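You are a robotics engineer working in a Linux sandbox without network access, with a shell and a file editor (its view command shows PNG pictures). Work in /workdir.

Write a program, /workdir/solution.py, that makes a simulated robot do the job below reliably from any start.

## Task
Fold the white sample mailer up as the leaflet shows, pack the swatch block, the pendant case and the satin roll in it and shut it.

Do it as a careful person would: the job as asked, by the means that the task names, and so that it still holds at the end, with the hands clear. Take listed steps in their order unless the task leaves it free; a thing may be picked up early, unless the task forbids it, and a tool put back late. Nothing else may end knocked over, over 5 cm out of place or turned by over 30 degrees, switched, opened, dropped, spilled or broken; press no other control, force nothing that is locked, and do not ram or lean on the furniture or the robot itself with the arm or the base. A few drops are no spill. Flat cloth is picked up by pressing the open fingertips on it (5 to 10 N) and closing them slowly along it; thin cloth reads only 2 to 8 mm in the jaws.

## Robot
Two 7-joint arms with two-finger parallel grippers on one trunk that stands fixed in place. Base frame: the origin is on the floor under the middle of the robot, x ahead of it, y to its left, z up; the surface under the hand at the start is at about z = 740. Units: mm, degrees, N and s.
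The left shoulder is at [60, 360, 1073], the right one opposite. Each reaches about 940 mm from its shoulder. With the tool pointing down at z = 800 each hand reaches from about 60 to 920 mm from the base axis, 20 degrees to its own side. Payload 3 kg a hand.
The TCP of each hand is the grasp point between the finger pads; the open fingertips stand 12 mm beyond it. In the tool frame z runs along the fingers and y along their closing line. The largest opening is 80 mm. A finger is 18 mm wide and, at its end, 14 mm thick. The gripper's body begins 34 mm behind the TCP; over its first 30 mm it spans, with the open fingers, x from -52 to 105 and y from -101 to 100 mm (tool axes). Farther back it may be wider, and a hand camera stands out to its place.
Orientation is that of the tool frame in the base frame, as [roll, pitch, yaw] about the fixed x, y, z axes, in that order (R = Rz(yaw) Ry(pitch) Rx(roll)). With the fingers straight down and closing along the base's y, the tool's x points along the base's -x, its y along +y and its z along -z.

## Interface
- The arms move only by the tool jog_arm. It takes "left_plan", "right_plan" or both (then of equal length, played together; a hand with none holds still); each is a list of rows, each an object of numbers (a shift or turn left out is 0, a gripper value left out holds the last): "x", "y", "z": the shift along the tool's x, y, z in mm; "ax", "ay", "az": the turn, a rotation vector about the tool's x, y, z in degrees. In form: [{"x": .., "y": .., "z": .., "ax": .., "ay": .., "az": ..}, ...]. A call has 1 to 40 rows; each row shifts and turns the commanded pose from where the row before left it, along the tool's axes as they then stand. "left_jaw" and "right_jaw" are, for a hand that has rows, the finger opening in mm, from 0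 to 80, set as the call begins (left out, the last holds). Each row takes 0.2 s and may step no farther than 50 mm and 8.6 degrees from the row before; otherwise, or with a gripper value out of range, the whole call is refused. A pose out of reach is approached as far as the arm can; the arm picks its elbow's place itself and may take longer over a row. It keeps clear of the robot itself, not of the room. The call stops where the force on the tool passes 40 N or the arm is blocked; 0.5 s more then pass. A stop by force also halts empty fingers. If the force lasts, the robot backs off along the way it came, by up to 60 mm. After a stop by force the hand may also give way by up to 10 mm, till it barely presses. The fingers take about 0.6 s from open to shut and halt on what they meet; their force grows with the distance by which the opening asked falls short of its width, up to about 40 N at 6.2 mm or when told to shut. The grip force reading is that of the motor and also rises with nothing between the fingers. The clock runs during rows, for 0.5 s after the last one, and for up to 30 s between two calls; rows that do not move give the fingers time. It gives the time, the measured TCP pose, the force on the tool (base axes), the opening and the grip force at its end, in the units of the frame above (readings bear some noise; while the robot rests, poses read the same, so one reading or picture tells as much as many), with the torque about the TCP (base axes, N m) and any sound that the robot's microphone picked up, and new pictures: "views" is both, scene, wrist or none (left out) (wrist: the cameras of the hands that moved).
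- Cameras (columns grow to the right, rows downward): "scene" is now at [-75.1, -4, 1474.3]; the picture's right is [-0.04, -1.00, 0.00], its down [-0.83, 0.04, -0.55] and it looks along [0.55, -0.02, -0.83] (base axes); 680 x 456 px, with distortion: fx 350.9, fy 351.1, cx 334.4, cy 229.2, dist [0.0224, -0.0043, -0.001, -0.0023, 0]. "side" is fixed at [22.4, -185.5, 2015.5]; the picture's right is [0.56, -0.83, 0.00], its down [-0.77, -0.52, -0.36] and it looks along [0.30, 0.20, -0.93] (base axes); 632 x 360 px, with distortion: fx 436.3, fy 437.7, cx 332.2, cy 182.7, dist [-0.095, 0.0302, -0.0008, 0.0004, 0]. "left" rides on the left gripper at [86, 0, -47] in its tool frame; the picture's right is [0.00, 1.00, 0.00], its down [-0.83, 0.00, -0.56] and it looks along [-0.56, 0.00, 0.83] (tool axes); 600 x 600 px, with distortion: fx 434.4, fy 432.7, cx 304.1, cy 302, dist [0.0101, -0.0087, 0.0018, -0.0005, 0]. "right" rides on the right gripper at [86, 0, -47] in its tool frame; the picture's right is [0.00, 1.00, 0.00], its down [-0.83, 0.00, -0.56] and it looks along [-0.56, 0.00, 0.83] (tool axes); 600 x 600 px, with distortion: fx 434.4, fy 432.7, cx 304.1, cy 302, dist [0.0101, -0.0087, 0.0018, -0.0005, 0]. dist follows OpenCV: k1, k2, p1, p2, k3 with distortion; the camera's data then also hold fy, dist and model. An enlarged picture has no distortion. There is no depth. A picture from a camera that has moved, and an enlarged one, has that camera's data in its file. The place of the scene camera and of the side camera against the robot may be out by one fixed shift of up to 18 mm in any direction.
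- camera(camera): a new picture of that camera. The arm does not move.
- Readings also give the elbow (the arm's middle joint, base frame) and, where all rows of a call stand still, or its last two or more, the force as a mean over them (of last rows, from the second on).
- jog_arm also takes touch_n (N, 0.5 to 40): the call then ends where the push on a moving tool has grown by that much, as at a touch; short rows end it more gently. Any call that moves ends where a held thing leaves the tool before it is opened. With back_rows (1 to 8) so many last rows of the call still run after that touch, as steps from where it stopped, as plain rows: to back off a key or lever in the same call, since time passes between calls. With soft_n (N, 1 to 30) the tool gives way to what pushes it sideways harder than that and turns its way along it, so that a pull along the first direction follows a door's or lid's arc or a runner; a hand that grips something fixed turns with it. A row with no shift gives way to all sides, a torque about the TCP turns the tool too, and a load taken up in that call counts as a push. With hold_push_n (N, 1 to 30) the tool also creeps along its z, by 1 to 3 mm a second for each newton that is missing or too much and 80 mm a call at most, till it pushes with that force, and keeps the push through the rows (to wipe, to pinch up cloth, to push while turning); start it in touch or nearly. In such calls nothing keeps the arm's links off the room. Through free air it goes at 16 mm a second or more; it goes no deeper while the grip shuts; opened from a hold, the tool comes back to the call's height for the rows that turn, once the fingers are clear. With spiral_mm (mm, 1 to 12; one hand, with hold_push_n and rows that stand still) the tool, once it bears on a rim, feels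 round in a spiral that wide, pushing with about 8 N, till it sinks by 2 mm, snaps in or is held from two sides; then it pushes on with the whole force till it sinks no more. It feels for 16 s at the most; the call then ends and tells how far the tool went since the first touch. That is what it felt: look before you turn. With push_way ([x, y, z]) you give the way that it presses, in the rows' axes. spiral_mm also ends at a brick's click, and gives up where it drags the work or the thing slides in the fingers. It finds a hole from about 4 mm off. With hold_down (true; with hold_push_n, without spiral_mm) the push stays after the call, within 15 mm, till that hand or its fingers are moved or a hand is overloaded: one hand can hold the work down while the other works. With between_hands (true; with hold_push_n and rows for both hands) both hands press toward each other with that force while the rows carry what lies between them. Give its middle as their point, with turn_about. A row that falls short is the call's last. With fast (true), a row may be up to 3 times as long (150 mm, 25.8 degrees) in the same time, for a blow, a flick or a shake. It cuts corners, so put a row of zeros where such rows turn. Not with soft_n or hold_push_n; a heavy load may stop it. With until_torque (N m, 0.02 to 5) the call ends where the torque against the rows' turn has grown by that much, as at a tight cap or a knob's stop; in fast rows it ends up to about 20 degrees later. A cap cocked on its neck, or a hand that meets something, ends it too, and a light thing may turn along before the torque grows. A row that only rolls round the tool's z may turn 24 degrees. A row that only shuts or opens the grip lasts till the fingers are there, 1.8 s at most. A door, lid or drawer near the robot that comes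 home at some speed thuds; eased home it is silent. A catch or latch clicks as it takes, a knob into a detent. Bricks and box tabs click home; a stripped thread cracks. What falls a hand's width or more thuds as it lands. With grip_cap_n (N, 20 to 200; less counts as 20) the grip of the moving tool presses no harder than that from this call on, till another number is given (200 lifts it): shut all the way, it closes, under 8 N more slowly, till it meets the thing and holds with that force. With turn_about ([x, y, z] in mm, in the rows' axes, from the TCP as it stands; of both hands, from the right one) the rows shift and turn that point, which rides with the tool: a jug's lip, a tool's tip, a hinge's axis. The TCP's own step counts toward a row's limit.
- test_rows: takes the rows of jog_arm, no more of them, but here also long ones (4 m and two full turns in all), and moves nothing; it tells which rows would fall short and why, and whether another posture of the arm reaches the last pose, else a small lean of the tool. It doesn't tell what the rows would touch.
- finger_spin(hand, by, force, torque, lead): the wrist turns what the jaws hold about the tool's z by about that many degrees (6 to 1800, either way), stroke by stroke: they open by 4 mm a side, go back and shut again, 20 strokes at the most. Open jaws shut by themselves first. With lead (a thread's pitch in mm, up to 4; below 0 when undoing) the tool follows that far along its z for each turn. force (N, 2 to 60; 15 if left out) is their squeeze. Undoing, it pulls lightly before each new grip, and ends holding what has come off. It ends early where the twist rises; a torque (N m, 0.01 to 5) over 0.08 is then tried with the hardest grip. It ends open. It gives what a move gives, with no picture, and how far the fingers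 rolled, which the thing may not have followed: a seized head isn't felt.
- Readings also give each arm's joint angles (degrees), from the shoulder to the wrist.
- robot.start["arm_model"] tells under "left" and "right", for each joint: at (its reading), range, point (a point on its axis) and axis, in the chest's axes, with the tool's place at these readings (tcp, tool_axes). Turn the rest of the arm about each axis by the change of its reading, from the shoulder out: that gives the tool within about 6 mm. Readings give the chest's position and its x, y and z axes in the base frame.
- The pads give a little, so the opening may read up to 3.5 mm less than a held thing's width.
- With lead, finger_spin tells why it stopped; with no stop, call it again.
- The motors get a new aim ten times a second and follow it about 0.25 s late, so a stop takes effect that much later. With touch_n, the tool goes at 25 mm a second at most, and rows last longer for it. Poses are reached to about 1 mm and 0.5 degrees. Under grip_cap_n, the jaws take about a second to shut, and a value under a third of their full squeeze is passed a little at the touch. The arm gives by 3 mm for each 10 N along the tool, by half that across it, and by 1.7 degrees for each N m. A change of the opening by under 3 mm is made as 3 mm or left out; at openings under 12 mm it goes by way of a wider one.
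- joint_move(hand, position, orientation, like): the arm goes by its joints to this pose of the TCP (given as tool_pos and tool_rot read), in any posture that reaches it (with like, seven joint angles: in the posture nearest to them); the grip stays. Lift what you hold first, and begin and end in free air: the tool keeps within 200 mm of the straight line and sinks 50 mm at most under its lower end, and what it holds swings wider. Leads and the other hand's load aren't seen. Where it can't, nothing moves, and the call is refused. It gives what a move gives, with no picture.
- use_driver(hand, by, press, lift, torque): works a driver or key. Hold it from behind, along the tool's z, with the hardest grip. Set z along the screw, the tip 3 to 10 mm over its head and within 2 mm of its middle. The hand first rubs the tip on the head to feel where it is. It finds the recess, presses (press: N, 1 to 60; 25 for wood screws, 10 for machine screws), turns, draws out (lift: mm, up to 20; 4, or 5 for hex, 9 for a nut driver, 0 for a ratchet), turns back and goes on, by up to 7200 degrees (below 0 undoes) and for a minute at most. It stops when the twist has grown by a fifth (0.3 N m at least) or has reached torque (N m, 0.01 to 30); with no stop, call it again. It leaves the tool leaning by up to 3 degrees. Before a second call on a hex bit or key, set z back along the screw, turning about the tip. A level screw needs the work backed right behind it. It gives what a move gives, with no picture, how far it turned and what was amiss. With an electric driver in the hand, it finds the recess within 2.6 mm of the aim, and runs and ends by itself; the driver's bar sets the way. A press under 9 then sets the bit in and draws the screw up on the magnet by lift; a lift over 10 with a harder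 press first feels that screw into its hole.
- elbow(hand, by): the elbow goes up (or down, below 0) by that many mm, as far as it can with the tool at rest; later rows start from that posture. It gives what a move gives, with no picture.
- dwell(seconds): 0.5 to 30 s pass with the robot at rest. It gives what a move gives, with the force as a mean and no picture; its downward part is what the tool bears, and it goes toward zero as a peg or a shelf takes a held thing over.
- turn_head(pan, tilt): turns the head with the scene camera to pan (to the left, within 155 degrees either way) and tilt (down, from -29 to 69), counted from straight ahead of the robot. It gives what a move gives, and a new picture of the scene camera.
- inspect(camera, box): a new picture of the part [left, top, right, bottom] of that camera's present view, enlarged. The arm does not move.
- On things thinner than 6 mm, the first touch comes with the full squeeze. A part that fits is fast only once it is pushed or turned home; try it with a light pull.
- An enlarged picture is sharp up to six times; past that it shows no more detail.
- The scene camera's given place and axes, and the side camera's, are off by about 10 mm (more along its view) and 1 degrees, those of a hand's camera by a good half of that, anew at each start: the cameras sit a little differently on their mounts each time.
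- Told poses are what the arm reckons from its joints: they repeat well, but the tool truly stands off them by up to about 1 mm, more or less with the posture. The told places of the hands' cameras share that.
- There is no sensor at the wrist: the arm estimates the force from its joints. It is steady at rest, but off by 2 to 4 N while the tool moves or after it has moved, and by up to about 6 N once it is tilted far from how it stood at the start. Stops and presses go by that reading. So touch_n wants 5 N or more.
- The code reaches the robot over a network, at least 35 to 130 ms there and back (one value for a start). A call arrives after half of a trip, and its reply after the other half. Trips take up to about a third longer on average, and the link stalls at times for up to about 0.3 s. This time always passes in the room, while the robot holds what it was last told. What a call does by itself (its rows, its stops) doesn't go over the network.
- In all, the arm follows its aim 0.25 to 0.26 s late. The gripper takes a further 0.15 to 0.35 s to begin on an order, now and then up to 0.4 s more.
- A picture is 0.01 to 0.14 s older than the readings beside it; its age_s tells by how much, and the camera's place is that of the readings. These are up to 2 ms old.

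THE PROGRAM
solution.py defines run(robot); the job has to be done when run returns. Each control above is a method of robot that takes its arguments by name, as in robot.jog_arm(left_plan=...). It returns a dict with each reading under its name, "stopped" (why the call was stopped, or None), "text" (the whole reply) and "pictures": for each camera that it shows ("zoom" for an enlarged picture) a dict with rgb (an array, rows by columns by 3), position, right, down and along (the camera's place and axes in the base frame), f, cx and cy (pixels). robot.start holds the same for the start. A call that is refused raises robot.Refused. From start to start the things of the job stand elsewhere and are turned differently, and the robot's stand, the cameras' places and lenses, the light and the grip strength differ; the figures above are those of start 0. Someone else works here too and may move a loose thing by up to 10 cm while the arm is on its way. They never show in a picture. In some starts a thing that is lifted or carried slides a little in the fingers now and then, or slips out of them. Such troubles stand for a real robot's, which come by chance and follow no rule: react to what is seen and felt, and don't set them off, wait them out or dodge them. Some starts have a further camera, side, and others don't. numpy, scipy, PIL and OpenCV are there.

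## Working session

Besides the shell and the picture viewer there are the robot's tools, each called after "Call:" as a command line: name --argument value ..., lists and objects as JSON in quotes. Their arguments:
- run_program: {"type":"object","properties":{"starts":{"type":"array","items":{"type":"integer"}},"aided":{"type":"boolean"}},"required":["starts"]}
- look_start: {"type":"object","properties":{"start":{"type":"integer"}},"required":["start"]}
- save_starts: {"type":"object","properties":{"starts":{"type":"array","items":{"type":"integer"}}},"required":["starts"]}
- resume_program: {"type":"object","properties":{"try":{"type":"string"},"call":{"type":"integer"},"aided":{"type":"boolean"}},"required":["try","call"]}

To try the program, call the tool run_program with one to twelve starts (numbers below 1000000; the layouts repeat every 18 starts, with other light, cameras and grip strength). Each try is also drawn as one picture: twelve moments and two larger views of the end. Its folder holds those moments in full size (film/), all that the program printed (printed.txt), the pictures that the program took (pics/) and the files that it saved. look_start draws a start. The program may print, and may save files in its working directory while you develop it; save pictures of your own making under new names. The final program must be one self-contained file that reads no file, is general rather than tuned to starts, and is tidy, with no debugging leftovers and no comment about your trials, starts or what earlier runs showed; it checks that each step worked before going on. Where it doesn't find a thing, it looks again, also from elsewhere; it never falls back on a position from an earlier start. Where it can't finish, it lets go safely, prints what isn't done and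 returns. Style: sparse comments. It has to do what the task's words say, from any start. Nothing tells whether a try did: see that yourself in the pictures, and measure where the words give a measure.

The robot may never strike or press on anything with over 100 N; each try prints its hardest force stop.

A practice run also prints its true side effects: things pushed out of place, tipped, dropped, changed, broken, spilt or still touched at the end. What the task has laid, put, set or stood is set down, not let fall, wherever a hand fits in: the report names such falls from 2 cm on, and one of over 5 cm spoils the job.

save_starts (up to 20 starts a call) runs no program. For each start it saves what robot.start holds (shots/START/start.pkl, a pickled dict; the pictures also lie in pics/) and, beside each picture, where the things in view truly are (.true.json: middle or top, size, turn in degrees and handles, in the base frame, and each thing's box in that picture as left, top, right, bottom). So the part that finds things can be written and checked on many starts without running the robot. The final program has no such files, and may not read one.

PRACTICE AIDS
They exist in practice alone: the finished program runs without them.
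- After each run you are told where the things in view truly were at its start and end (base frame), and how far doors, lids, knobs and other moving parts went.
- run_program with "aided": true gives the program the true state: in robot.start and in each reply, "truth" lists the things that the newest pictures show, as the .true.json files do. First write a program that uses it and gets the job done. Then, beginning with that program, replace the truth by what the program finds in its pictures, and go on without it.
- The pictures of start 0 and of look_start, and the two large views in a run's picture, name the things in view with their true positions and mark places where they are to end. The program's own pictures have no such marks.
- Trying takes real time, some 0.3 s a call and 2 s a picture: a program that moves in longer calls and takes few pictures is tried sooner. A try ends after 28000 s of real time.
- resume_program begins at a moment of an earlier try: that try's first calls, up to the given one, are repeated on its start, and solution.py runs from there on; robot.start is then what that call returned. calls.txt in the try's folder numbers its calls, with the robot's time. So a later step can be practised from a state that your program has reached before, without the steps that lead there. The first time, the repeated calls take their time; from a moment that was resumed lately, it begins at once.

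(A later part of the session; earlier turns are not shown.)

```bash
cd /workdir/fin; cat e_rig.py f_fold.py | tail -c +29001; cat g_pack.py h_job.py
```

```text
an) + TUCK * along - 1.5 * sin(bend) * inner + above * W,
                        down(180, 0, 15), (0, -gap / 2 - 7, 12))

    def astride(lean, bend, depth):
        along, inner = lid_axes(lean + bend)
        slant = math.degrees(math.asin((depth * sin(bend) + 1.5 - 1.5 * cos(bend)) / gap))
        return box.pose(on_lid(box, lean) + depth * along - 1.5 * inner,
                        down(180, 0, 90 - lean - slant), (0, -gap / 2, 12))

    def on_top(lean, slant, above=0):
        return box.pose(on_lid(box, lean, 95) - (1.5 + above) * lid_axes(lean)[1],
                        down(180, 0, 90 - lean - slant), (0, gap / 2, 12))

    lean, bend = lid_lean(box), box.folds['tuck']
    way = [(17, 82, 38), (22, 90, 36), (28, 96, 33), (35, 102, 31), (42, 107, 28)]
    left.jaws(gap)
    if lean + bend < 70:
        left.travel(on_end(lean, bend, 40), [on_end(lean, bend), astride(*way[0]), on_top(90, 2)])
        left.go(on_end(lean, bend, 3))
        left.go(*[on_end(*row) for row in np.linspace((lean, bend), (max(12, lean + 3), 72), 5)], step=8)
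    else:
        left.travel(raised(astride(lean, bend, 36), 50), [astride(lean, bend, 36), on_top(90, 2)])
        left.go(*[astride(*row) for row in np.linspace((lean, bend, 36), (lean + 4, max(bend, 90), 34), 4)], step=8)
    left.go(*[astride(*row) for row in way if row[0] > lean + 4] or [left.aim], step=8)
    for bend in (117, 125):
        left.go(astride(50, bend - 4, 27), astride(57, bend - 2, 26), astride(65, bend, 25), step=8)
        if not left.go(astride(71, bend, 24), astride(77, bend, 21), step=3, touch_n=10):
            break
        left.go(astride(65, bend, 25), astride(57, bend - 2, 26), step=8)
    else:
        raise Trouble('the tuck flap does not get in behind the front wall')
    left.go(on_top(78, 20), on_top(79, 10), on_top(81, 2), step=5)
    left.go(on_top(86, 2), on_top(92, 2), step=4)
    left.go(on_top(90, 2), on_top(90, 2, 30), on_top(90, 2, 100))


# ---------------------------------------------------------------- packing

FLOOR = 3
OVER_WALL = 76
OPENINGS = [(16, 0), (8, 0), (16, -5), (16, 5), (28, -11), (28, 11)]


class Grip:
    """A way to take a sample. Toward the heading the hand has its camera, leans, and is shifted off the middle.
    If it comes down aside of the sample, the closing fingers draw that over."""

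    def __init__(self, sample, hand, heading, lean, shift, spare, aside):
        self.sample, self.hand, self.heading = sample, hand, heading
        self.lean, self.shift, self.aside = lean, shift, aside
        self.gap, self.depth = sample.width + spare, 10 if lean else 12

    def at(self, frame, point, heading):
        return frame.pose(point + self.shift * vec(cos(heading), sin(heading), 0), leaning(heading, self.lean))

    def on(self, spot, back=0):
        """The pose that takes the sample, square to its sides, or one so much farther back."""
        heading = self.heading - spot.yaw
        if self.sample.symmetry:
            heading -= wrap(heading, self.sample.symmetry)
        p, R = self.at(spot, (0, 0, spot.top - TABLE - self.depth), heading)
        return p + R @ (0, self.aside, -back), R

    def poser(self, box):
        return lambda u, v, w: self.at(box, (u, v, w), -90)

    def way(self, spot, box):
        """Low over the table to a place beside the box, then over the wall, clear of the open lid."""
        at, grasp = self.poser(box), self.on(spot)
        height, u = spot.top - TABLE - self.depth, box.local(spot.centre)[0]
        low = raised(grasp, max(42 - height, 15))
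        if u > 200:
            gate = at(np.clip(u, 250, 330), -45, 42)
            # The hand turns the way round that its wrist allows.
            first = 40 + 40 * self.hand.side
            halfway = leaning((first + (self.heading - first) % 360 + (box.yaw - 90) % 360) / 2, self.lean)
            way = [low, (gate[0], grasp[1]), (gate[0], halfway), gate, at(190, -40, OVER_WALL)]
        else:
            way = [low, raised(grasp, OVER_WALL - height)]
        u, v = self.sample.berth
        return way + [at(u, min(v, -10) - 10, OVER_WALL), at(u, v - 5, 70), at(u, v, 45)]


def pick(grip, spot):
    hand, sample, grasp = grip.hand, grip.sample, grip.on(spot)
    hand.jaws(grip.gap)
    hand.go(raised(grasp, 48), step=45)
    if hand.go(grasp, step=5, touch_n=10):
        raise Trouble(f'something is in the way of taking the {sample.name}')
    if abs(hand.jaws(0, cap=20) - sample.width + 1) > 4:
        raise Trouble(f'the {sample.name} is not between the fingers')


def set_down(grip, box):
    """Lowers the sample by touch; if it meets another first, tries a little farther along."""
    hand, sample, at = grip.hand, grip.sample, grip.poser(box)
    u, resting = sample.berth[0], FLOOR + Sample.HEIGHT - grip.depth
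    for shift in (0, 6, -6):
        v = sample.berth[1] + shift * np.sign(sample.berth[1])
        hand.go(at(u, v, resting + 24), carrying=True)
        hand.go(at(u, v, resting - 4), step=2, touch_n=7, carrying=True)
        if hand.tip(box)[2] < resting + 10:
            hand.jaws(sample.width + 8)
            hand.go(at(u, v, 45), at(u, v - 10, 75), at(u, min(v, 0) - 25, 130))
            return
        hand.lift(10)
    raise Trouble(f'there is no room for the {sample.name}')


def put_back(grip, spot, way):
    """Takes a sample that is still in the fingers back to where it came from."""
    hand, grasp = grip.hand, grip.on(spot)
    hand.aim = hand.pose
    if abs(hand.gap - grip.sample.width + 1) < 5:
        nearest = min(range(len(way)), key=lambda k: math.dist(way[k][0], hand.aim[0]))
        hand.go(*way[nearest::-1], raised(grasp, 12), carrying=True)
        hand.go(raised(grasp, -4), step=2, touch_n=7, carrying=True)


def lies_packed(sample, spot, box):
    """Flat on the floor, and clear of where the wings and the tuck flap come down."""
    u, v, w = box.local(sample.top_at(spot)).T
    return np.abs(u).max() < 86 and -56 < v.min() and v.max() < 66 and w[0] < FLOOR + Sample.HEIGHT + 9


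# ---------------------------------------------------------------- the job

class Job:
    def __init__(self, robot):
        self.rig = Rig(robot)
        self.left, self.right = self.rig.hands
        self.box, self.spots, self.carton, self.depth, self.place = None, {}, None, None, None

    def steps(self):
        return [('find the blank and the samples', self.survey),
                ('fold the front wall up', self.raise_front),
                ('fold the back wall up', self.raise_back),
                ('fold the ears in and lock the right side', self.lock_right),
                ('lock the left side', self.lock_left),
                ('pack the samples', self.pack_all),
                ('fold the wings of the lid', self.bend_wings),
                ('shut the lid', self.shut)]

    def attempt(self, action):
        try:
            action()
            self.rig.park()
        except Trouble as trouble:
            print('Backing out:', trouble)
            self.back_out()

    def persist(self, action, check):
        """Repeats the action till the check after it is passed."""
        for _ in range(3):
            self.attempt(action)
            passed = check()
            self.rig.park()
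            if passed:
                return
        raise Trouble('it did not work in several tries')

    def back_out(self):
        """Lets go of whatever the hands hold or press, and draws them out."""
        for hand in self.rig.hands:
            try:
                hand.aim = hand.pose
                if hand.aim[0][2] < SAFE - 50:
                    if hand.asked_gap + 1 < hand.gap < 64:
                        hand.jaws(hand.gap + 16)
                    hand.slide(-40 * hand.aim[1][:, 2], 4)
            except Trouble as trouble:
                print('While letting go:', trouble)
        for hand in sorted(self.rig.hands, key=lambda hand: -hand.aim[0][2]) * 2:
            try:
                hand.park()
            except Trouble as trouble:
                print('While parking:', trouble)

    # Looking

    def assume(self, names, angle):
        self.box = self.box.folded(dict.fromkeys(names, angle))

    def look(self, unknown=(), loose=(), hand=None, target=(0, 0, 0), least=.4, **place):
        """Measures the mailer's place and the named creases with a hand's camera."""
        hand, unknown = hand or self.left, dict(unknown)
        for swing in (0, 0, 20, -20):
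            try:
                view = hand.view_from(self.box, target, swing=swing, **place)
            except Trouble:
                place = {}
                continue
            box, fit = fit_mailer(view, self.box, unknown, loose)
            if fit < .6:
                box, fit = max((box, fit), fit_mailer(view, self.box, unknown, loose, 130, 32), key=lambda f: f[1])
            if fit > least:
                shift, self.box = math.dist(box.centre, self.box.centre), box
                if shift < 50:
                    return view
        raise Trouble('the mailer cannot be made out')

    def look_at_side(self, hand, unknown=(), loose=()):
        return self.look(unknown, loose, hand, (60 * hand.side, 0, 0), bearing=90 - 90 * hand.side, tilt=25, distance=380)

    def confirm(self):
        """Checks with the head camera that the mailer has not been moved since the last look."""
        view = self.rig.view('scene')
        box = search_mailer(view, self.box, 110, 5, range(-20, 21, 5))
        there, here = (support(view, place, window=3)[0] for place in (box, self.box))
        if math.dist(box.centre, self.box.centre) > 12 and there > 1.2 * here:
            raise Trouble('the mailer has been moved')

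    def survey(self):
        self.rig.park()
        pan, tilt = self.rig.now['head pan, tilt']
        for turned in (0, 15, -15):
            if turned:
                self.rig.call('turn_head', pan=pan + turned, tilt=tilt)
            view = self.rig.view('scene')
            rough = search_mailer(view, Mailer((450, 130), -90), 260, 12, range(-180, 180, 5))
            blank, fit = fit_mailer(view, rough, {})
            if fit > .35 and self.calibrate(blank):
                break
        else:
            raise Trouble('the blank is not to be seen')
        self.carton = carton_bounds(self.rig.view('scene'), self.box)
        for sample in SAMPLES:
            self.find(sample)
        x = self.box.centre[0]
        self.depth = np.clip(460, x - 15, x + 105)

    def calibrate(self, blank):
        """The flat blank, seen from several sides, tells how each camera sits."""
        views, self.rig.corrections = [], {}
        for hand, places in ((self.right, ((0, 20, 25), (70, 20, -25))), (self.left, ((-80, 15, -25), (80, 15, 25)))):
            for offset, tilt, swing in places:
                bearing = blank.bearing(hand.arm.shoulder) + offset
                view = hand.view_from(blank, (0, 80, 0), bearing, tilt, swing=swing)
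                if not views:
                    blank = fit_mailer(view, blank, {}, reach=60)[0]
                views.append((hand.name, view))
            hand.park()
        blank, corrections = calibrate(views, blank)
        scene = self.rig.view('scene')
        seen = fit_mailer(scene, blank, {}, reach=60)[0]
        if min(quality(view, blank) for _, view in views) < .6:
            return False
        self.box, self.rig.corrections = blank, corrections | {'scene': align(scene, seen, blank)}
        return True

    def find(self, sample):
        """Finds a sample roughly: with the head camera, or else from above with a hand's."""
        self.rig.park()
        spot = spot_by_colour(self.rig.view('scene'), sample, TABLE + 24)
        for hand, x, y in ((self.right, 450, -230), (self.left, 450, 200), (self.right, 620, -100), (self.right, 300, -100)):
            if spot is None:
                spot = spot_by_colour(hand.view_from(Frame((x, y), 0), (0, 0, 0)), sample, TABLE + 24)
                hand.park()
        if spot is None:
            raise Trouble(f'the {sample.name} is not to be seen')
        self.spots[sample] = spot

    # Folding

    def station(self, width, reach, most_turn, room):
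        """A y and yaw for the mailer: in the right arm's reach, beside the samples, with room (u, v) to the carton."""
        def cost(place):
            u, v, _ = Frame((self.depth, place[0]), place[1]).local(self.carton).T
            return 20 * max(0, np.minimum(room[0] - u, room[1] - v).max()) + place[0] - 4 * place[1]

        x, y, _ = self.right.arm.shoulder
        farthest = y + math.sqrt(reach ** 2 - (self.depth - x) ** 2)
        nearest = min(farthest, max(200, *[spot.centre[1] + 75 + width for spot in self.spots.values()]))
        return min(((y, yaw) for y in np.linspace(nearest, farthest, 12) for yaw in range(-90, -91 - most_turn, -5)),
                   key=cost)

    def carry(self, y, yaw, unknown=(), loose=(), target=(0, 0, 0)):
        """Moves the mailer by its front wall to where both hands can do the next step."""
        goal = Frame((self.depth, y), yaw)

        def action():
            hand, start = self.right, self.box
            slant = np.clip((90 - start.folds['front']) / 13, 0, 1)
            handle, R = vec(30, -71.5 - 5.5 * slant, 0), down(0, 0, -6 * slant)
            begin, end = start.point(handle), goal.point(handle)
            # While it lies flat, the blank is first drawn away from the samples, to have room to turn.
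            clear = vec(begin[0] + 10, max(begin[1] + 70, end[1] + 60), TABLE) if start.folds['back'] < 30 else begin
            way = [Frame(clear + t * (end - clear), start.yaw + t * wrap(yaw - start.yaw)).pose((0, 0, 33.5), R)
                   for t in np.linspace(0, 1, 13)]
            grip = start.pose(handle + (0, 0, 32), R)
            hand.jaws(50)
            hand.travel(raised(grip, 66), way[::6])
            hand.go(raised(grip, 30))
            if hand.go(grip, step=5, touch_n=10) or not 1.5 < hand.jaws(0, cap=20) < 5:
                raise Trouble('the front wall is not between the fingers')
            try:
                hand.go(*way, raised(way[-1], -1.5), step=15, twist=3, carrying=True)
            finally:
                spin = hand.pose[1] @ grip[1].T
                self.box = start.moved(hand.pose[0] + spin @ (start.centre - grip[0]),
                                       start.yaw + math.degrees(math.atan2(spin[1, 0], spin[0, 0])))
            hand.jaws(30)
            hand.lift(56, step=30)

        def arrived():
            return math.dist(self.box.centre, goal.centre) < 30 and abs(wrap(self.box.yaw - yaw)) < 6

        def check():
            self.look(unknown, loose, target=target)
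            return arrived()

        if not arrived():
            self.persist(action, check)

    def raise_front(self):
        def action():
            pin_for_front(self.left, self.right, self.box)
            self.confirm()
            fold_front(self.left, self.right, self.box)
            self.assume(['front'], 77)

        def check():
            self.look({'front': (0, 110)}, target=(0, 80, 0))
            return self.box.folds['front'] > 65

        self.persist(action, check)

    def raise_back(self):
        def action():
            pin_for_back(self.right, self.box)
            self.confirm()
            fold_back(self.left, self.right, self.box)
            self.assume(['back'], 66)

        def check():
            self.look({'back': (0, 100), 'lid': (-20, 25)}, ['front', 'tuck'])
            return self.box.folds['back'] > 56

        self.carry(np.clip(self.box.centre[1] + 5, 100, 260), -15, loose=['front'], target=(0, 80, 0))
        self.persist(action, check)

    def tuck_ears(self, hand, unknown, loose):
        back, front = EARS[hand.name]
        for _ in range(3):
            todo = [path(hand.side, self.box) for ear, path in ((back, back_ear_path), (front, front_ear_path))
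                    if self.box.folds[ear] < 79]
            if not todo:
                return
            fold_ears(hand, todo)
            self.assume([back, front], 89)
            self.look_at_side(hand, unknown | {back: (0, 130), front: (0, 130)}, loose)
        raise Trouble(f'the {hand.name} ears do not stay in')

    def lock(self, hand, prepare, let_go):
        """Rolls a side over, unless it stands already, and presses its two tabs home."""
        outer, clicks, seated = hand.name + ' outer', self.rig.clicks + 2, False

        def action():
            nonlocal seated
            standing = self.box.folds[outer] > 70
            if not standing:
                prepare()
            try:
                (straddle_side if standing else roll_side)(hand, self.box)
                self.assume(WALLS[hand.name] + EARS['left'] + EARS['right'] + ['front', 'back'], 89)
                self.assume(['lid'], -18)
                seat_side(hand, self.box, clicks)
                seated = True
            finally:
                release_side(hand)
                if not standing:
                    let_go()

        def check():
            if seated:
                self.look_at_side(hand, {'lid': (-45, 10)}, ['tuck'])
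            else:
                unknown = {'back': (50, 92), 'front': (55, 92), 'lid': (-45, 10), outer: (0, 92)}
                view = self.look_at_side(hand, unknown, ['tuck'])
                self.box = fit_side(view, self.box, hand.name)
            return seated

        self.persist(action, check)

    def lock_right(self):
        left, right = self.rig.hands

        def prepare():
            flat = self.box.folds['right outer'] < 20
            if flat:
                pin_side(right, self.box)
            self.look_at_side(left, dict.fromkeys(EARS['left'], (0, 130)), ['back', 'front', 'lid', 'tuck'])
            if flat and math.dist(right.tip(self.box), (135, 0, 3)) > 20:
                raise Trouble('the mailer has been moved')
            self.tuck_ears(left, {'front': (55, 90), 'back': (40, 90)}, ['lid', 'tuck'])
            pin_ears(left, self.box)
            if flat:
                unpin_side(right, self.box)
            self.box = self.box.folded({'front': 90, 'back': 90, 'lid': -33} | dict.fromkeys(EARS['left'], 102))
            ears = dict.fromkeys(EARS['right'] if flat else (), (0, 130))
            self.look_at_side(right, {'front': (55, 92), 'back': (50, 92), 'lid': (-45, 10)} | ears, ['tuck'])
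            if min(self.box.folds['front'], self.box.folds['back']) < 80:
                raise Trouble('an ear has slipped from under the fingers')
            self.assume(['front', 'back'], 90)
            self.tuck_ears(right, {}, ['lid', 'tuck'])

        self.carry(*self.station(275, 800, 10, (355, 215)), {'back': (45, 80)}, ['front', 'lid', 'tuck'])
        self.lock(right, prepare, lambda: unpin_ears(left, self.box))

    def lock_left(self):
        left, right = self.rig.hands

        def prepare():
            clamp_side(right, self.box)
            ears = EARS['left'] if self.box.folds['left outer'] < 20 else ()
            self.look_at_side(left, dict.fromkeys(ears, (0, 130)), ['lid', 'tuck'])
            self.tuck_ears(left, {}, ['lid', 'tuck'])

        self.lock(left, prepare, lambda: release_side(right))

    # Packing

    def keep_station(self):
        self.carry(*self.place, {'lid': (-45, 20)}, ['tuck'])

    def room(self, grip):
        """How near the open hand comes to anything else. The carton's bounds are only rough."""
        grasp = grip.on(self.spots[grip.sample])
        around = [other.top_at(spot) for other, spot in self.spots.items() if other is not grip.sample]
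        around = np.vstack([self.box.place(EDGE_PANEL, EDGE_POINT), *around])
        return min(clearance(grasp, grip.gap, around), clearance(grasp, grip.gap, self.carton) / 4, 8)

    def plan_grip(self, sample):
        """The plainest grip that reaches the sample and its berth, with room for the fingers."""
        def cost(grip):
            awkward = (abs(wrap(grip.heading - self.box.yaw + 90)) + 150 * (grip.hand is self.left) + 4 * grip.lean
                       + 8 * abs(grip.shift) + 12 * abs(grip.aside) + 240 * (grip.gap < sample.width + 16))
            return awkward - 250 * math.sqrt(self.room(grip))

        spot = self.spots[sample]
        headings = (spot.yaw if sample.symmetry else self.box.yaw) + np.arange(0, 360, sample.symmetry or 30)
        grips = [min((Grip(sample, hand, heading, *hold, *opening) for opening in OPENINGS), key=cost)
                 for hand in self.rig.hands for heading in headings for hold in sample.holds]
        for grip in sorted(grips, key=cost):
            if grip.hand.reaches(grip.on(spot, 160), grip.on(spot, 80), grip.on(spot), *grip.way(spot, self.box)):
                return grip
        raise Trouble(f'the {sample.name} is out of reach')

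    def sight(self, view):
        """Notes where the samples in view lie, and tells which these are."""
        rough = {sample: spot_by_colour(view, sample, TABLE + 24) for sample in SAMPLES}
        seen = {sample: spot_by_marking(view, sample, spot) for sample, spot in rough.items() if spot}
        self.spots |= seen
        return list(seen)

    def approach(self, sample):
        """Hovers over the sample till two looks agree on where it lies and on the room round it."""
        self.find(sample)
        for _ in range(4):
            grip, spot = self.plan_grip(sample), self.spots[sample]
            hand, room = grip.hand, self.room(grip)
            self.rig.hands[hand is self.left].park()
            hand.jaws(80)
            hand.travel(grip.on(spot, 160), [grip.on(spot), *grip.way(spot, self.box)])
            for back, tolerance in ((100, 40), (None, 8)):
                if sample not in self.sight(self.rig.view(hand.name)):
                    self.find(sample)
                    break
                before, spot = spot, self.spots[sample]
                if math.dist(spot.centre, before.centre) > tolerance or self.room(grip) < min(room, 6) - 2:
                    break
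                if back is None:
                    return grip, spot
                hand.go(grip.on(spot, back), step=45)
        raise Trouble(f'the {sample.name} cannot be made out')

    def pack(self, sample):
        grip, spot = self.approach(sample)
        pick(grip, spot)
        way = grip.way(spot, self.box)
        try:
            grip.hand.go(*way[:-4], carrying=True)
            self.confirm()
            grip.hand.go(*way[-4:], carrying=True)
            set_down(grip, self.box)
        except Trouble:
            put_back(grip, spot, way)
            raise

    def unpacked(self):
        """The samples that are not yet packed, and with them those that may be in their way."""
        seen = self.sight(self.look({'lid': (-45, 10)}, ['tuck']))
        self.rig.park()
        packed = [sample for sample in seen if lies_packed(sample, self.spots[sample], self.box)]
        if len(packed) < len(SAMPLES):
            packed = [sample for sample in packed
                      if math.dist(self.box.local(self.spots[sample].centre)[:2], sample.berth) < 13]
        return [sample for sample in SAMPLES if sample not in packed]

    def pack_all(self):
        """Takes the samples in their order, but leaves one for later after two tries."""
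        self.place = self.station(180, 722, 30, (460, 215))
        tries, todo = dict.fromkeys(SAMPLES, 0), SAMPLES
        while todo:
            sample = min(todo, key=lambda sample: tries[sample] // 2)
            if tries[sample] == 4:
                raise Trouble(f'the {sample.name} cannot be packed')
            tries[sample] += 1
            self.keep_station()
            self.attempt(lambda: self.pack(sample))
            todo = self.unpacked()

    # Shutting

    def bend_wings(self):
        def action():
            self.keep_station()
            for hand, holder in (self.rig.hands, self.rig.hands[::-1]):
                wing = hand.name + ' wing'
                if self.box.folds[wing] <= 84:
                    way_out = hold_lid(holder, self.box)
                    fold_wing(hand, self.box)
                    self.assume([wing], 95)
                    holder.jaws(40)
                    holder.go(way_out)

        def check():
            self.look({'lid': (-45, 20)} | dict.fromkeys(WINGS, (0, 130)), ['tuck'])
            return min(self.box.folds[wing] for wing in WINGS) > 84

        self.persist(action, check)

    def shut(self):
        def action():
            if lid_lean(self.box) < 10:
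                self.keep_station()
            pin_box(self.right, self.box)
            if self.box.folds['tuck'] < 18:
                bend_tuck(self.left, self.box)
                self.box = self.box.folded({'lid': 90 - self.box.folds['back'], 'tuck': 27})
            shut_lid(self.left, self.box)
            unpin_box(self.right, self.box)
            self.assume(['lid', 'tuck'], 90)

        def check():
            self.look({'lid': (-30, 90), 'tuck': (0, 100)}, least=.58, bearing=180, tilt=45, distance=380)
            return self.box.folds['lid'] > 84

        self.persist(action, check)


def run(robot):
    job = Job(robot)
    steps = job.steps()
    for index, (_, step) in enumerate(steps):
        try:
            step()
        except Trouble as trouble:
            job.back_out()
            print(f'Stopped: {trouble}. Not done: ' + '; '.join(name for name, _ in steps[index:]) + '.')
            return
    print('The mailer is folded, packed and shut.')
```

```bash
cd /workdir/fin; ./mk final; wc -l ../solution.py; grep -n "truth\|open(" ../solution.py; awk 'length>120{print FILENAME": "FNR": "length}' ../solution.py; cp ../solution.py ../solution_final_v1.py
```

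```text
1976 ../solution.py
../solution.py: 487: 121
../solution.py: 586: 121
../solution.py: 1617: 122
../solution.py: 1669: 125
```

Call:
run_program --starts '[18,19,20,21,22,23]'

```text
start 18: the program ran to its end; ended at 875 s after 469 calls; force stops 0; side effects: none; picture: runs/131_start18/film.png
truly, at the start (base frame, mm): white sample mailer middle [375.0, 82.0, 741.0], turned -62.0 degrees; swatch block middle [543.0, -210.0, 758.0], turned -82.0 degrees; white sample mailer inside top [378.0, 83.0, 743.0], turned -62.0 degrees; pendant case middle [458.0, -217.0, 758.0], turned -89.0 degrees; satin roll middle [373.0, -224.0, 758.0], turned -85.0 degrees; sample board middle [458.0, -217.0, 744.0], turned -85.0 degrees; white sample mailer back wall middle [461.0, 127.0, 741.0], turned to -0.0 degrees (shut 90.0, open 0.0); white sample mailer lid middle [546.0, 172.0, 741.0], turned to 0.0 degrees (shut 90.0, open 0.0); white sample mailer left lid wing middle [495.0, 277.0, 741.0], turned to 0.0 degrees (shut 90.0, open 0.0); white sample mailer left back ear middle [396.0, 248.0, 741.0], turned to 0.0 degrees (shut 90.0, open 0.0); white sample mailer tuck flap middle [629.0, 216.0, 741.0], turned to 0.0 degrees (shut 90.0, open 0.0); white sample mailer right lid wing middle [604.0, 71.0, 741.0], turned to 0.0 degrees (shut 90.0, open 0.0); white sample mailer right back ear middle [524.0, 6.0, 741.0], turned to 0.0 degrees (shut 90.0, open 0.0); white sample mailer right inner wall middle [465.0, -90.0, 741.0], turned to 0.0 degrees (shut 90.0, open 0.0); white sample mailer left outer wall middle [311.0, 201.0, 741.0], turned to 0.0 degrees (shut 90.0, open 0.0); mailing box lid middle [827.0, -336.0, 900.0], turned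 to 25.6 degrees (shut 0.0, open 125.0)
truly, at the end (base frame, mm): white sample mailer middle [469.0, 221.0, 741.0], turned -93.0 degrees; swatch block middle [475.0, 265.0, 752.0], turned -4.0 degrees; white sample mailer inside top [473.0, 220.0, 743.0], turned -93.0 degrees; pendant case middle [438.0, 182.0, 752.0], turned -94.0 degrees; satin roll middle [498.0, 178.0, 752.0], turned -26.0 degrees; white sample mailer left wall top middle [476.0, 326.0, 794.0], turned to 93.8 degrees (shut 90.0, open 0.0); white sample mailer left front ear middle [436.0, 328.0, 767.0], turned to 89.6 degrees (shut 90.0, open 0.0); white sample mailer left outer wall middle [476.0, 329.0, 768.0], turned to 89.5 degrees (shut 90.0, open 0.0); white sample mailer left lid wing middle [473.0, 316.0, 775.0], turned to 93.3 degrees (shut 90.0, open 0.0); white sample mailer left inner wall middle [475.0, 322.0, 768.0], turned to 85.4 degrees (shut 90.0, open 0.0); white sample mailer left back ear middle [515.0, 323.0, 766.0], turned to 89.6 degrees (shut 90.0, open 0.0); orange t-shirt middle [570.0, 818.0, 776.0], its own corners (two of the hem, then the upper outer ends) [[575.0, 739.0, 745.0], [567.0, 811.0, 745.0], [669.0, 868.0, 745.0], [494.0, 763.0, 745.0]], the middle of its top edge [593.0, 902.0, 749.0], 20% lying open
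truly, parts that move: white sample mailer back wall turns from 90 (shut) to 0 (open) degrees: -0 at the start, -0 to 134 on the way, 91 at the end; white sample mailer lid turns from 90 (shut) to 0 (open) degrees: 0 at the start, -35.1 to 89 on the way, 89 at the end; white sample mailer left lid wing turns from 90 (shut) to 0 (open) degrees: 0 at the start, -0.3 to 172 on the way, 93.3 at the end; white sample mailer left back ear turns from 90 (shut) to 0 (open) degrees: 0 at the start, -1.1 to 170.3 on the way, 89.6 at the end; white sample mailer tuck flap turns from 90 (shut) to 0 (open) degrees: 0 at the start, -1.3 to 106.9 on the way, 90.5 at the end; white sample mailer right lid wing turns from 90 (shut) to 0 (open) degrees: 0 at the start, 0 to 172 on the way, 93.6 at the end; white sample mailer right back ear turns from 90 (shut) to 0 (open) degrees: 0 at the start, -0.8 to 171.7 on the way, 89.6 at the end; white sample mailer right inner wall turns from 90 (shut) to 0 (open) degrees: 0 at the start, 0 to 108.7 on the way, 87.6 at the end
The mailer is folded, packed and shut.

start 19: the program ran to its end; ended at 799 s after 457 calls; force stops 1, the hardest at 40 N; side effects: none; picture: runs/131_start19/film.png
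truly, at the start (base frame, mm): white sample mailer middle [381.0, 94.0, 741.0], turned -75.0 degrees; swatch block middle [283.0, -300.0, 758.0], turned 128.0 degrees; white sample mailer inside top [385.0, 95.0, 743.0], turned -75.0 degrees; pendant case middle [353.0, -251.0, 758.0], turned 121.0 degrees; satin roll middle [422.0, -202.0, 758.0], turned 125.0 degrees; mailing box lid middle [688.0, -374.0, 900.0], turned to 25.6 degrees (shut 0.0, open 125.0); sample board middle [353.0, -251.0, 744.0], turned 125.0 degrees; white sample mailer lid middle [569.0, 144.0, 741.0], turned to 0.0 degrees (shut 90.0, open 0.0); white sample mailer tuck flap middle [659.0, 167.0, 741.0], turned to 0.0 degrees (shut 90.0, open 0.0); leaflet middle [812.0, 132.0, 873.0], turned -90.0 degrees; white sample mailer left lid wing middle [542.0, 257.0, 741.0], turned to 0.0 degrees (shut 90.0, open 0.0); white sample mailer back wall middle [476.0, 119.0, 741.0], turned to -0.0 degrees (shut 90.0, open 0.0); white sample mailer right lid wing middle [602.0, 32.0, 741.0], turned to 0.0 degrees (shut 90.0, open 0.0); mailing box middle [690.0, -374.0, 781.0], turned 93.0 degrees; white sample mailer left back ear middle [439.0, 251.0, 741.0], turned to 0.0 degrees (shut 90.0, open 0.0); white sample mailer right inner wall middle [431.0, -94.0, 741.0], turned to 0.0 degrees (shut 90.0, open 0.0)
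truly, at the end (base frame, mm): white sample mailer middle [460.0, 243.0, 741.0], turned -90.0 degrees; swatch block middle [463.0, 285.0, 752.0], turned 180.0 degrees; white sample mailer inside top [464.0, 243.0, 743.0], turned -90.0 degrees; pendant case middle [433.0, 202.0, 752.0], turned -1.0 degrees; satin roll middle [493.0, 201.0, 752.0], turned 125.0 degrees; white sample mailer left lid wing middle [554.0, 360.0, 864.0], turned to 0.2 degrees (shut 90.0, open 0.0); white sample mailer left wall top middle [460.0, 348.0, 794.0], turned to 93.1 degrees (shut 90.0, open 0.0); white sample mailer left front ear middle [420.0, 348.0, 767.0], turned to 89.6 degrees (shut 90.0, open 0.0); white sample mailer left outer wall middle [460.0, 351.0, 768.0], turned to 89.5 degrees (shut 90.0, open 0.0); white sample mailer left inner wall middle [460.0, 344.0, 768.0], turned to 86.1 degrees (shut 90.0, open 0.0); white sample mailer tuck flap middle [581.0, 243.0, 950.0], turned to -0.0 degrees (shut 90.0, open 0.0); mailing box lid middle [688.0, -374.0, 900.0], turned to 25.6 degrees (shut 0.0, open 125.0); white sample mailer left back ear middle [500.0, 348.0, 767.0], turned to 89.6 degrees (shut 90.0, open 0.0); white sample mailer lid middle [553.0, 243.0, 861.0], turned to -16.9 degrees (shut 90.0, open 0.0)
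truly, parts that move: mailing box lid turns from 0 (shut) to 125 (open) degrees: 25.6 at the start, 25.6 to 25.6 on the way, 25.6 at the end; white sample mailer lid turns from 90 (shut) to 0 (open) degrees: 0 at the start, -32.5 to 23.9 on the way, -16.9 at the end; white sample mailer tuck flap turns from 90 (shut) to 0 (open) degrees: 0 at the start, -0.4 to 4.2 on the way, -0 at the end; white sample mailer left lid wing turns from 90 (shut) to 0 (open) degrees: 0 at the start, 0 to 0.3 on the way, 0.2 at the end; white sample mailer back wall turns from 90 (shut) to 0 (open) degrees: -0 at the start, -0 to 134.3 on the way, 89.5 at the end; white sample mailer right lid wing turns from 90 (shut) to 0 (open) degrees: 0 at the start, 0 to 0.2 on the way, 0.1 at the end; white sample mailer left back ear turns from 90 (shut) to 0 (open) degrees: 0 at the start, -0.9 to 170.7 on the way, 89.6 at the end; white sample mailer right inner wall turns from 90 (shut) to 0 (open) degrees: 0 at the start, 0 to 108.3 on the way, 87.5 at the end
Stopped: the pendant case cannot be packed. Not done: pack the samples; fold the wings of the lid; shut the lid.

start 20: the program ran to its end; ended at 933 s after 495 calls; force stops 1, the hardest at 40 N; side effects: none; picture: runs/131_start20/film.png
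truly, at the start (base frame, mm): white sample mailer middle [439.0, 222.0, 741.0], turned -123.0 degrees; swatch block middle [436.0, -219.0, 758.0], turned -139.0 degrees; white sample mailer inside top [442.0, 220.0, 743.0], turned -123.0 degrees; pendant case middle [384.0, -152.0, 758.0], turned -146.0 degrees; satin roll middle [332.0, -85.0, 758.0], turned -142.0 degrees; mailing box lid middle [744.0, -187.0, 900.0], turned to 25.8 degrees (shut 0.0, open 125.0); white sample mailer back wall middle [521.0, 169.0, 741.0], turned to -0.0 degrees (shut 90.0, open 0.0); white sample mailer left outer wall middle [511.0, 336.0, 741.0], turned to 0.0 degrees (shut 90.0, open 0.0); white sample mailer left back ear middle [594.0, 285.0, 741.0], turned to 0.0 degrees (shut 90.0, open 0.0); white sample mailer left wall top middle [528.0, 361.0, 741.0], turned to 0.0 degrees (shut 90.0, open 0.0); white sample mailer front wall middle [356.0, 275.0, 741.0], turned to 0.0 degrees (shut 90.0, open 0.0); white sample mailer right lid wing middle [542.0, 17.0, 741.0], turned to 0.0 degrees (shut 90.0, open 0.0); sample board middle [384.0, -152.0, 744.0], turned -142.0 degrees; white sample mailer left inner wall middle [543.0, 386.0, 741.0], turned to 0.0 degrees (shut 90.0, open 0.0); white sample mailer left front ear middle [431.0, 390.0, 741.0], turned to -0.0 degrees (shut 90.0, open 0.0); white sample mailer lid middle [602.0, 117.0, 741.0], turned to 0.0 degrees (shut 90.0, open 0.0)
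truly, at the end (base frame, mm): white sample mailer middle [526.0, 166.0, 741.0], turned -148.0 degrees; swatch block middle [556.0, 187.0, 752.0], turned 124.0 degrees; white sample mailer inside top [528.0, 163.0, 743.0], turned -148.0 degrees; pendant case middle [472.0, 163.0, 752.0], turned -146.0 degrees; satin roll middle [505.0, 115.0, 752.0], turned -174.0 degrees
truly, parts that move: mailing box lid turns from 0 (shut) to 125 (open) degrees: 25.8 at the start, 25.8 to 26.4 on the way, 26.4 at the end; white sample mailer back wall turns from 90 (shut) to 0 (open) degrees: -0 at the start, -0 to 133.1 on the way, 90 at the end; white sample mailer left outer wall turns from 90 (shut) to 0 (open) degrees: 0 at the start, -0.1 to 90.5 on the way, 89.5 at the end; white sample mailer left back ear turns from 90 (shut) to 0 (open) degrees: 0 at the start, -0.8 to 171.2 on the way, 89.6 at the end; white sample mailer left wall top turns from 90 (shut) to 0 (open) degrees: 0 at the start, 0 to 99.3 on the way, 93.6 at the end; white sample mailer front wall turns from 90 (shut) to 0 (open) degrees: 0 at the start, 0 to 134.7 on the way, 90 at the end; white sample mailer right lid wing turns from 90 (shut) to 0 (open) degrees: 0 at the start, 0 to 172 on the way, 94.5 at the end; white sample mailer left inner wall turns from 90 (shut) to 0 (open) degrees: 0 at the start, 0 to 108.8 on the way, 85.6 at the end
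The mailer is folded, packed and shut.

start 21: the program ran to its end; ended at 888 s after 471 calls; force stops 2, the hardest at 40 N; side effects: none; picture: runs/131_start21/film.png
truly, at the start (base frame, mm): white sample mailer middle [355.0, 95.0, 741.0], turned -101.0 degrees; swatch block middle [497.0, -161.0, 758.0], turned 12.0 degrees; white sample mailer inside top [359.0, 95.0, 743.0], turned -101.0 degrees; pendant case middle [510.0, -245.0, 758.0], turned 5.0 degrees; satin roll middle [523.0, -329.0, 758.0], turned 9.0 degrees; white sample mailer left lid wing middle [571.0, 172.0, 741.0], turned to 0.0 degrees (shut 90.0, open 0.0); sample board middle [510.0, -245.0, 744.0], turned 9.0 degrees; white sample mailer left back ear middle [477.0, 211.0, 741.0], turned to 0.0 degrees (shut 90.0, open 0.0); white sample mailer lid middle [546.0, 58.0, 741.0], turned to 0.0 degrees (shut 90.0, open 0.0); white sample mailer back wall middle [452.0, 77.0, 741.0], turned to -0.0 degrees (shut 90.0, open 0.0); white sample mailer tuck flap middle [637.0, 40.0, 741.0], turned to 0.0 degrees (shut 90.0, open 0.0); white sample mailer left outer wall middle [381.0, 228.0, 741.0], turned to 0.0 degrees (shut 90.0, open 0.0); white sample mailer left wall top middle [387.0, 257.0, 741.0], turned to 0.0 degrees (shut 90.0, open 0.0); mailing box lid middle [797.0, -336.0, 900.0], turned to 25.8 degrees (shut 0.0, open 125.0); white sample mailer left inner wall middle [393.0, 286.0, 741.0], turned to 0.0 degrees (shut 90.0, open 0.0); white sample mailer right lid wing middle [527.0, -57.0, 741.0], turned to 0.0 degrees (shut 90.0, open 0.0)
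truly, at the end (base frame, mm): white sample mailer middle [479.0, 206.0, 741.0], turned -95.0 degrees; swatch block middle [482.0, 248.0, 752.0], turned -4.0 degrees; white sample mailer inside top [483.0, 206.0, 743.0], turned -95.0 degrees; pendant case middle [447.0, 167.0, 752.0], turned 85.0 degrees; white sample mailer left wall top middle [487.0, 311.0, 794.0], turned to 92.6 degrees (shut 90.0, open 0.0); white sample mailer left front ear middle [447.0, 314.0, 767.0], turned to 89.6 degrees (shut 90.0, open 0.0); white sample mailer left outer wall middle [487.0, 314.0, 768.0], turned to 89.5 degrees (shut 90.0, open 0.0); white sample mailer left lid wing middle [484.0, 302.0, 775.0], turned to 93.4 degrees (shut 90.0, open 0.0); white sample mailer left inner wall middle [487.0, 307.0, 768.0], turned to 86.6 degrees (shut 90.0, open 0.0)
truly, parts that move: white sample mailer left lid wing turns from 90 (shut) to 0 (open) degrees: 0 at the start, -0.1 to 172 on the way, 93.4 at the end; white sample mailer left back ear turns from 90 (shut) to 0 (open) degrees: 0 at the start, -1.2 to 169.9 on the way, 89.6 at the end; white sample mailer lid turns from 90 (shut) to 0 (open) degrees: 0 at the start, -30 to 89.2 on the way, 89.2 at the end; white sample mailer back wall turns from 90 (shut) to 0 (open) degrees: -0 at the start, -0 to 130.4 on the way, 90.7 at the end; white sample mailer tuck flap turns from 90 (shut) to 0 (open) degrees: 0 at the start, -1.1 to 103.6 on the way, 90.3 at the end; white sample mailer left outer wall turns from 90 (shut) to 0 (open) degrees: 0 at the start, 0 to 90.5 on the way, 89.5 at the end; white sample mailer left wall top turns from 90 (shut) to 0 (open) degrees: 0 at the start, 0 to 99.4 on the way, 92.6 at the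 end; mailing box lid turns from 0 (shut) to 125 (open) degrees: 25.8 at the start, 25.8 to 25.8 on the way, 25.8 at the end
The mailer is folded, packed and shut.

start 22: the program ran to its end; ended at 877 s after 480 calls; force stops 0; side effects: none; picture: runs/131_start22/film.png
truly, at the start (base frame, mm): white sample mailer middle [510.0, 163.0, 741.0], turned -108.0 degrees; swatch block middle [496.0, -192.0, 758.0], turned 135.0 degrees; white sample mailer inside top [514.0, 162.0, 743.0], turned -108.0 degrees; pendant case middle [559.0, -135.0, 758.0], turned 128.0 degrees; satin roll middle [622.0, -78.0, 758.0], turned 132.0 degrees; white sample mailer left outer wall middle [551.0, 292.0, 741.0], turned to 0.0 degrees (shut 90.0, open 0.0); white sample mailer left back ear middle [644.0, 265.0, 741.0], turned to 0.0 degrees (shut 90.0, open 0.0); white sample mailer left wall top middle [560.0, 321.0, 741.0], turned to 0.0 degrees (shut 90.0, open 0.0); white sample mailer left inner wall middle [569.0, 349.0, 741.0], turned to 0.0 degrees (shut 90.0, open 0.0); sample board middle [559.0, -135.0, 744.0], turned 132.0 degrees; white sample mailer back wall middle [604.0, 134.0, 741.0], turned to -0.0 degrees (shut 90.0, open 0.0); white sample mailer left front ear middle [459.0, 323.0, 741.0], turned to -0.0 degrees (shut 90.0, open 0.0); white sample mailer left lid wing middle [734.0, 215.0, 741.0], turned to 0.0 degrees (shut 90.0, open 0.0); white sample mailer front wall middle [417.0, 193.0, 741.0], turned to 0.0 degrees (shut 90.0, open 0.0); white sample mailer lid middle [696.0, 105.0, 741.0], turned to 0.0 degrees (shut 90.0, open 0.0); white sample mailer right inner wall middle [452.0, -22.0, 741.0], turned to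 0.0 degrees (shut 90.0, open 0.0)
truly, at the end (base frame, mm): white sample mailer middle [502.0, 200.0, 741.0], turned -90.0 degrees; swatch block middle [502.0, 243.0, 752.0], turned -179.0 degrees; white sample mailer inside top [506.0, 200.0, 743.0], turned -90.0 degrees; pendant case middle [475.0, 159.0, 752.0], turned 90.0 degrees; satin roll middle [535.0, 159.0, 752.0], turned 132.0 degrees; white sample mailer left lid wing middle [598.0, 317.0, 863.0], turned to -0.2 degrees (shut 90.0, open 0.0); white sample mailer left wall top middle [502.0, 305.0, 794.0], turned to 93.2 degrees (shut 90.0, open 0.0); white sample mailer left front ear middle [462.0, 305.0, 766.0], turned to 89.6 degrees (shut 90.0, open 0.0); white sample mailer left outer wall middle [502.0, 308.0, 768.0], turned to 89.5 degrees (shut 90.0, open 0.0); white sample mailer left inner wall middle [502.0, 301.0, 768.0], turned to 86.0 degrees (shut 90.0, open 0.0)
truly, parts that move: white sample mailer left outer wall turns from 90 (shut) to 0 (open) degrees: 0 at the start, 0 to 90.5 on the way, 89.5 at the end; white sample mailer left back ear turns from 90 (shut) to 0 (open) degrees: 0 at the start, -1.3 to 171.1 on the way, 89.6 at the end; white sample mailer left wall top turns from 90 (shut) to 0 (open) degrees: 0 at the start, 0 to 99.2 on the way, 93.2 at the end; white sample mailer left inner wall turns from 90 (shut) to 0 (open) degrees: 0 at the start, 0 to 108.6 on the way, 86 at the end; white sample mailer back wall turns from 90 (shut) to 0 (open) degrees: -0 at the start, -0.1 to 132.2 on the way, 89.4 at the end; white sample mailer left front ear turns from 90 (shut) to 0 (open) degrees: -0 at the start, -0.7 to 167.7 on the way, 89.6 at the end; white sample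 mailer left lid wing turns from 90 (shut) to 0 (open) degrees: 0 at the start, -0.3 to 0.3 on the way, -0.2 at the end; white sample mailer front wall turns from 90 (shut) to 0 (open) degrees: 0 at the start, 0 to 134.7 on the way, 90.6 at the end
Backing out: the mailer has been moved
Stopped: the pendant case cannot be packed. Not done: pack the samples; fold the wings of the lid; shut the lid.

start 23: the program ran to its end; ended at 924 s after 481 calls; force stops 0; side effects: none; picture: runs/131_start23/film.png
truly, at the start (base frame, mm): white sample mailer middle [424.0, 171.0, 741.0], turned -112.0 degrees; swatch block middle [413.0, -383.0, 758.0], turned -160.0 degrees; white sample mailer inside top [428.0, 169.0, 743.0], turned -112.0 degrees; pendant case middle [389.0, -301.0, 758.0], turned -167.0 degrees; satin roll middle [365.0, -220.0, 758.0], turned -163.0 degrees; white sample mailer lid middle [604.0, 97.0, 741.0], turned to 0.0 degrees (shut 90.0, open 0.0); white sample mailer back wall middle [515.0, 133.0, 741.0], turned to -0.0 degrees (shut 90.0, open 0.0); white sample mailer right lid wing middle [563.0, -12.0, 741.0], turned to 0.0 degrees (shut 90.0, open 0.0); white sample mailer left lid wing middle [651.0, 204.0, 741.0], turned to 0.0 degrees (shut 90.0, open 0.0); white sample mailer tuck flap middle [690.0, 62.0, 741.0], turned to 0.0 degrees (shut 90.0, open 0.0); white sample mailer right back ear middle [462.0, 7.0, 741.0], turned to 0.0 degrees (shut 90.0, open 0.0); white sample mailer left back ear middle [566.0, 261.0, 741.0], turned to 0.0 degrees (shut 90.0, open 0.0); sample board middle [389.0, -301.0, 744.0], turned -163.0 degrees; white sample mailer right outer wall middle [373.0, 46.0, 741.0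], turned to 0.0 degrees (shut 90.0, open 0.0); white sample mailer left outer wall middle [475.0, 296.0, 741.0], turned to 0.0 degrees (shut 90.0, open 0.0); mailing box lid middle [782.0, -315.0, 900.0], turned to 25.6 degrees (shut 0.0, open 125.0)
truly, at the end (base frame, mm): white sample mailer middle [465.0, 201.0, 741.0], turned -100.0 degrees; swatch block middle [475.0, 244.0, 752.0], turned 170.0 degrees; white sample mailer inside top [469.0, 200.0, 743.0], turned -100.0 degrees; pendant case middle [430.0, 166.0, 752.0], turned 169.0 degrees; satin roll middle [490.0, 155.0, 752.0], turned -104.0 degrees; white sample mailer left wall top middle [484.0, 304.0, 794.0], turned to 93.4 degrees (shut 90.0, open 0.0); white sample mailer left front ear middle [445.0, 311.0, 767.0], turned to 89.6 degrees (shut 90.0, open 0.0); white sample mailer left outer wall middle [485.0, 307.0, 768.0], turned to 89.5 degrees (shut 90.0, open 0.0); white sample mailer left lid wing middle [480.0, 295.0, 775.0], turned to 93.6 degrees (shut 90.0, open 0.0); orange t-shirt middle [570.0, 818.0, 776.0], its own corners (two of the hem, then the upper outer ends) [[575.0, 739.0, 745.0], [567.0, 811.0, 745.0], [669.0, 868.0, 745.0], [494.0, 763.0, 745.0]], the middle of its top edge [593.0, 902.0, 749.0], 20% lying open; white sample mailer left inner wall middle [483.0, 300.0, 768.0], turned to 85.9 degrees (shut 90.0, open 0.0)
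truly, parts that move: white sample mailer lid turns from 90 (shut) to 0 (open) degrees: 0 at the start, -30 to 89.3 on the way, 89.3 at the end; white sample mailer back wall turns from 90 (shut) to 0 (open) degrees: -0 at the start, -0 to 133.9 on the way, 90.7 at the end; white sample mailer right lid wing turns from 90 (shut) to 0 (open) degrees: 0 at the start, 0 to 172 on the way, 95.6 at the end; white sample mailer left lid wing turns from 90 (shut) to 0 (open) degrees: 0 at the start, -1.9 to 172 on the way, 93.6 at the end; white sample mailer tuck flap turns from 90 (shut) to 0 (open) degrees: 0 at the start, -1.5 to 112.3 on the way, 90.3 at the end; white sample mailer right back ear turns from 90 (shut) to 0 (open) degrees: 0 at the start, -0.7 to 170.4 on the way, 89.6 at the end; white sample mailer left back ear turns from 90 (shut) to 0 (open) degrees: 0 at the start, -0.7 to 170.7 on the way, 89.6 at the end; white sample mailer right outer wall turns from 90 (shut) to 0 (open) degrees: 0 at the start, -0.1 to 90.6 on the way, 89.5 at the end
The mailer is folded, packed and shut.
```

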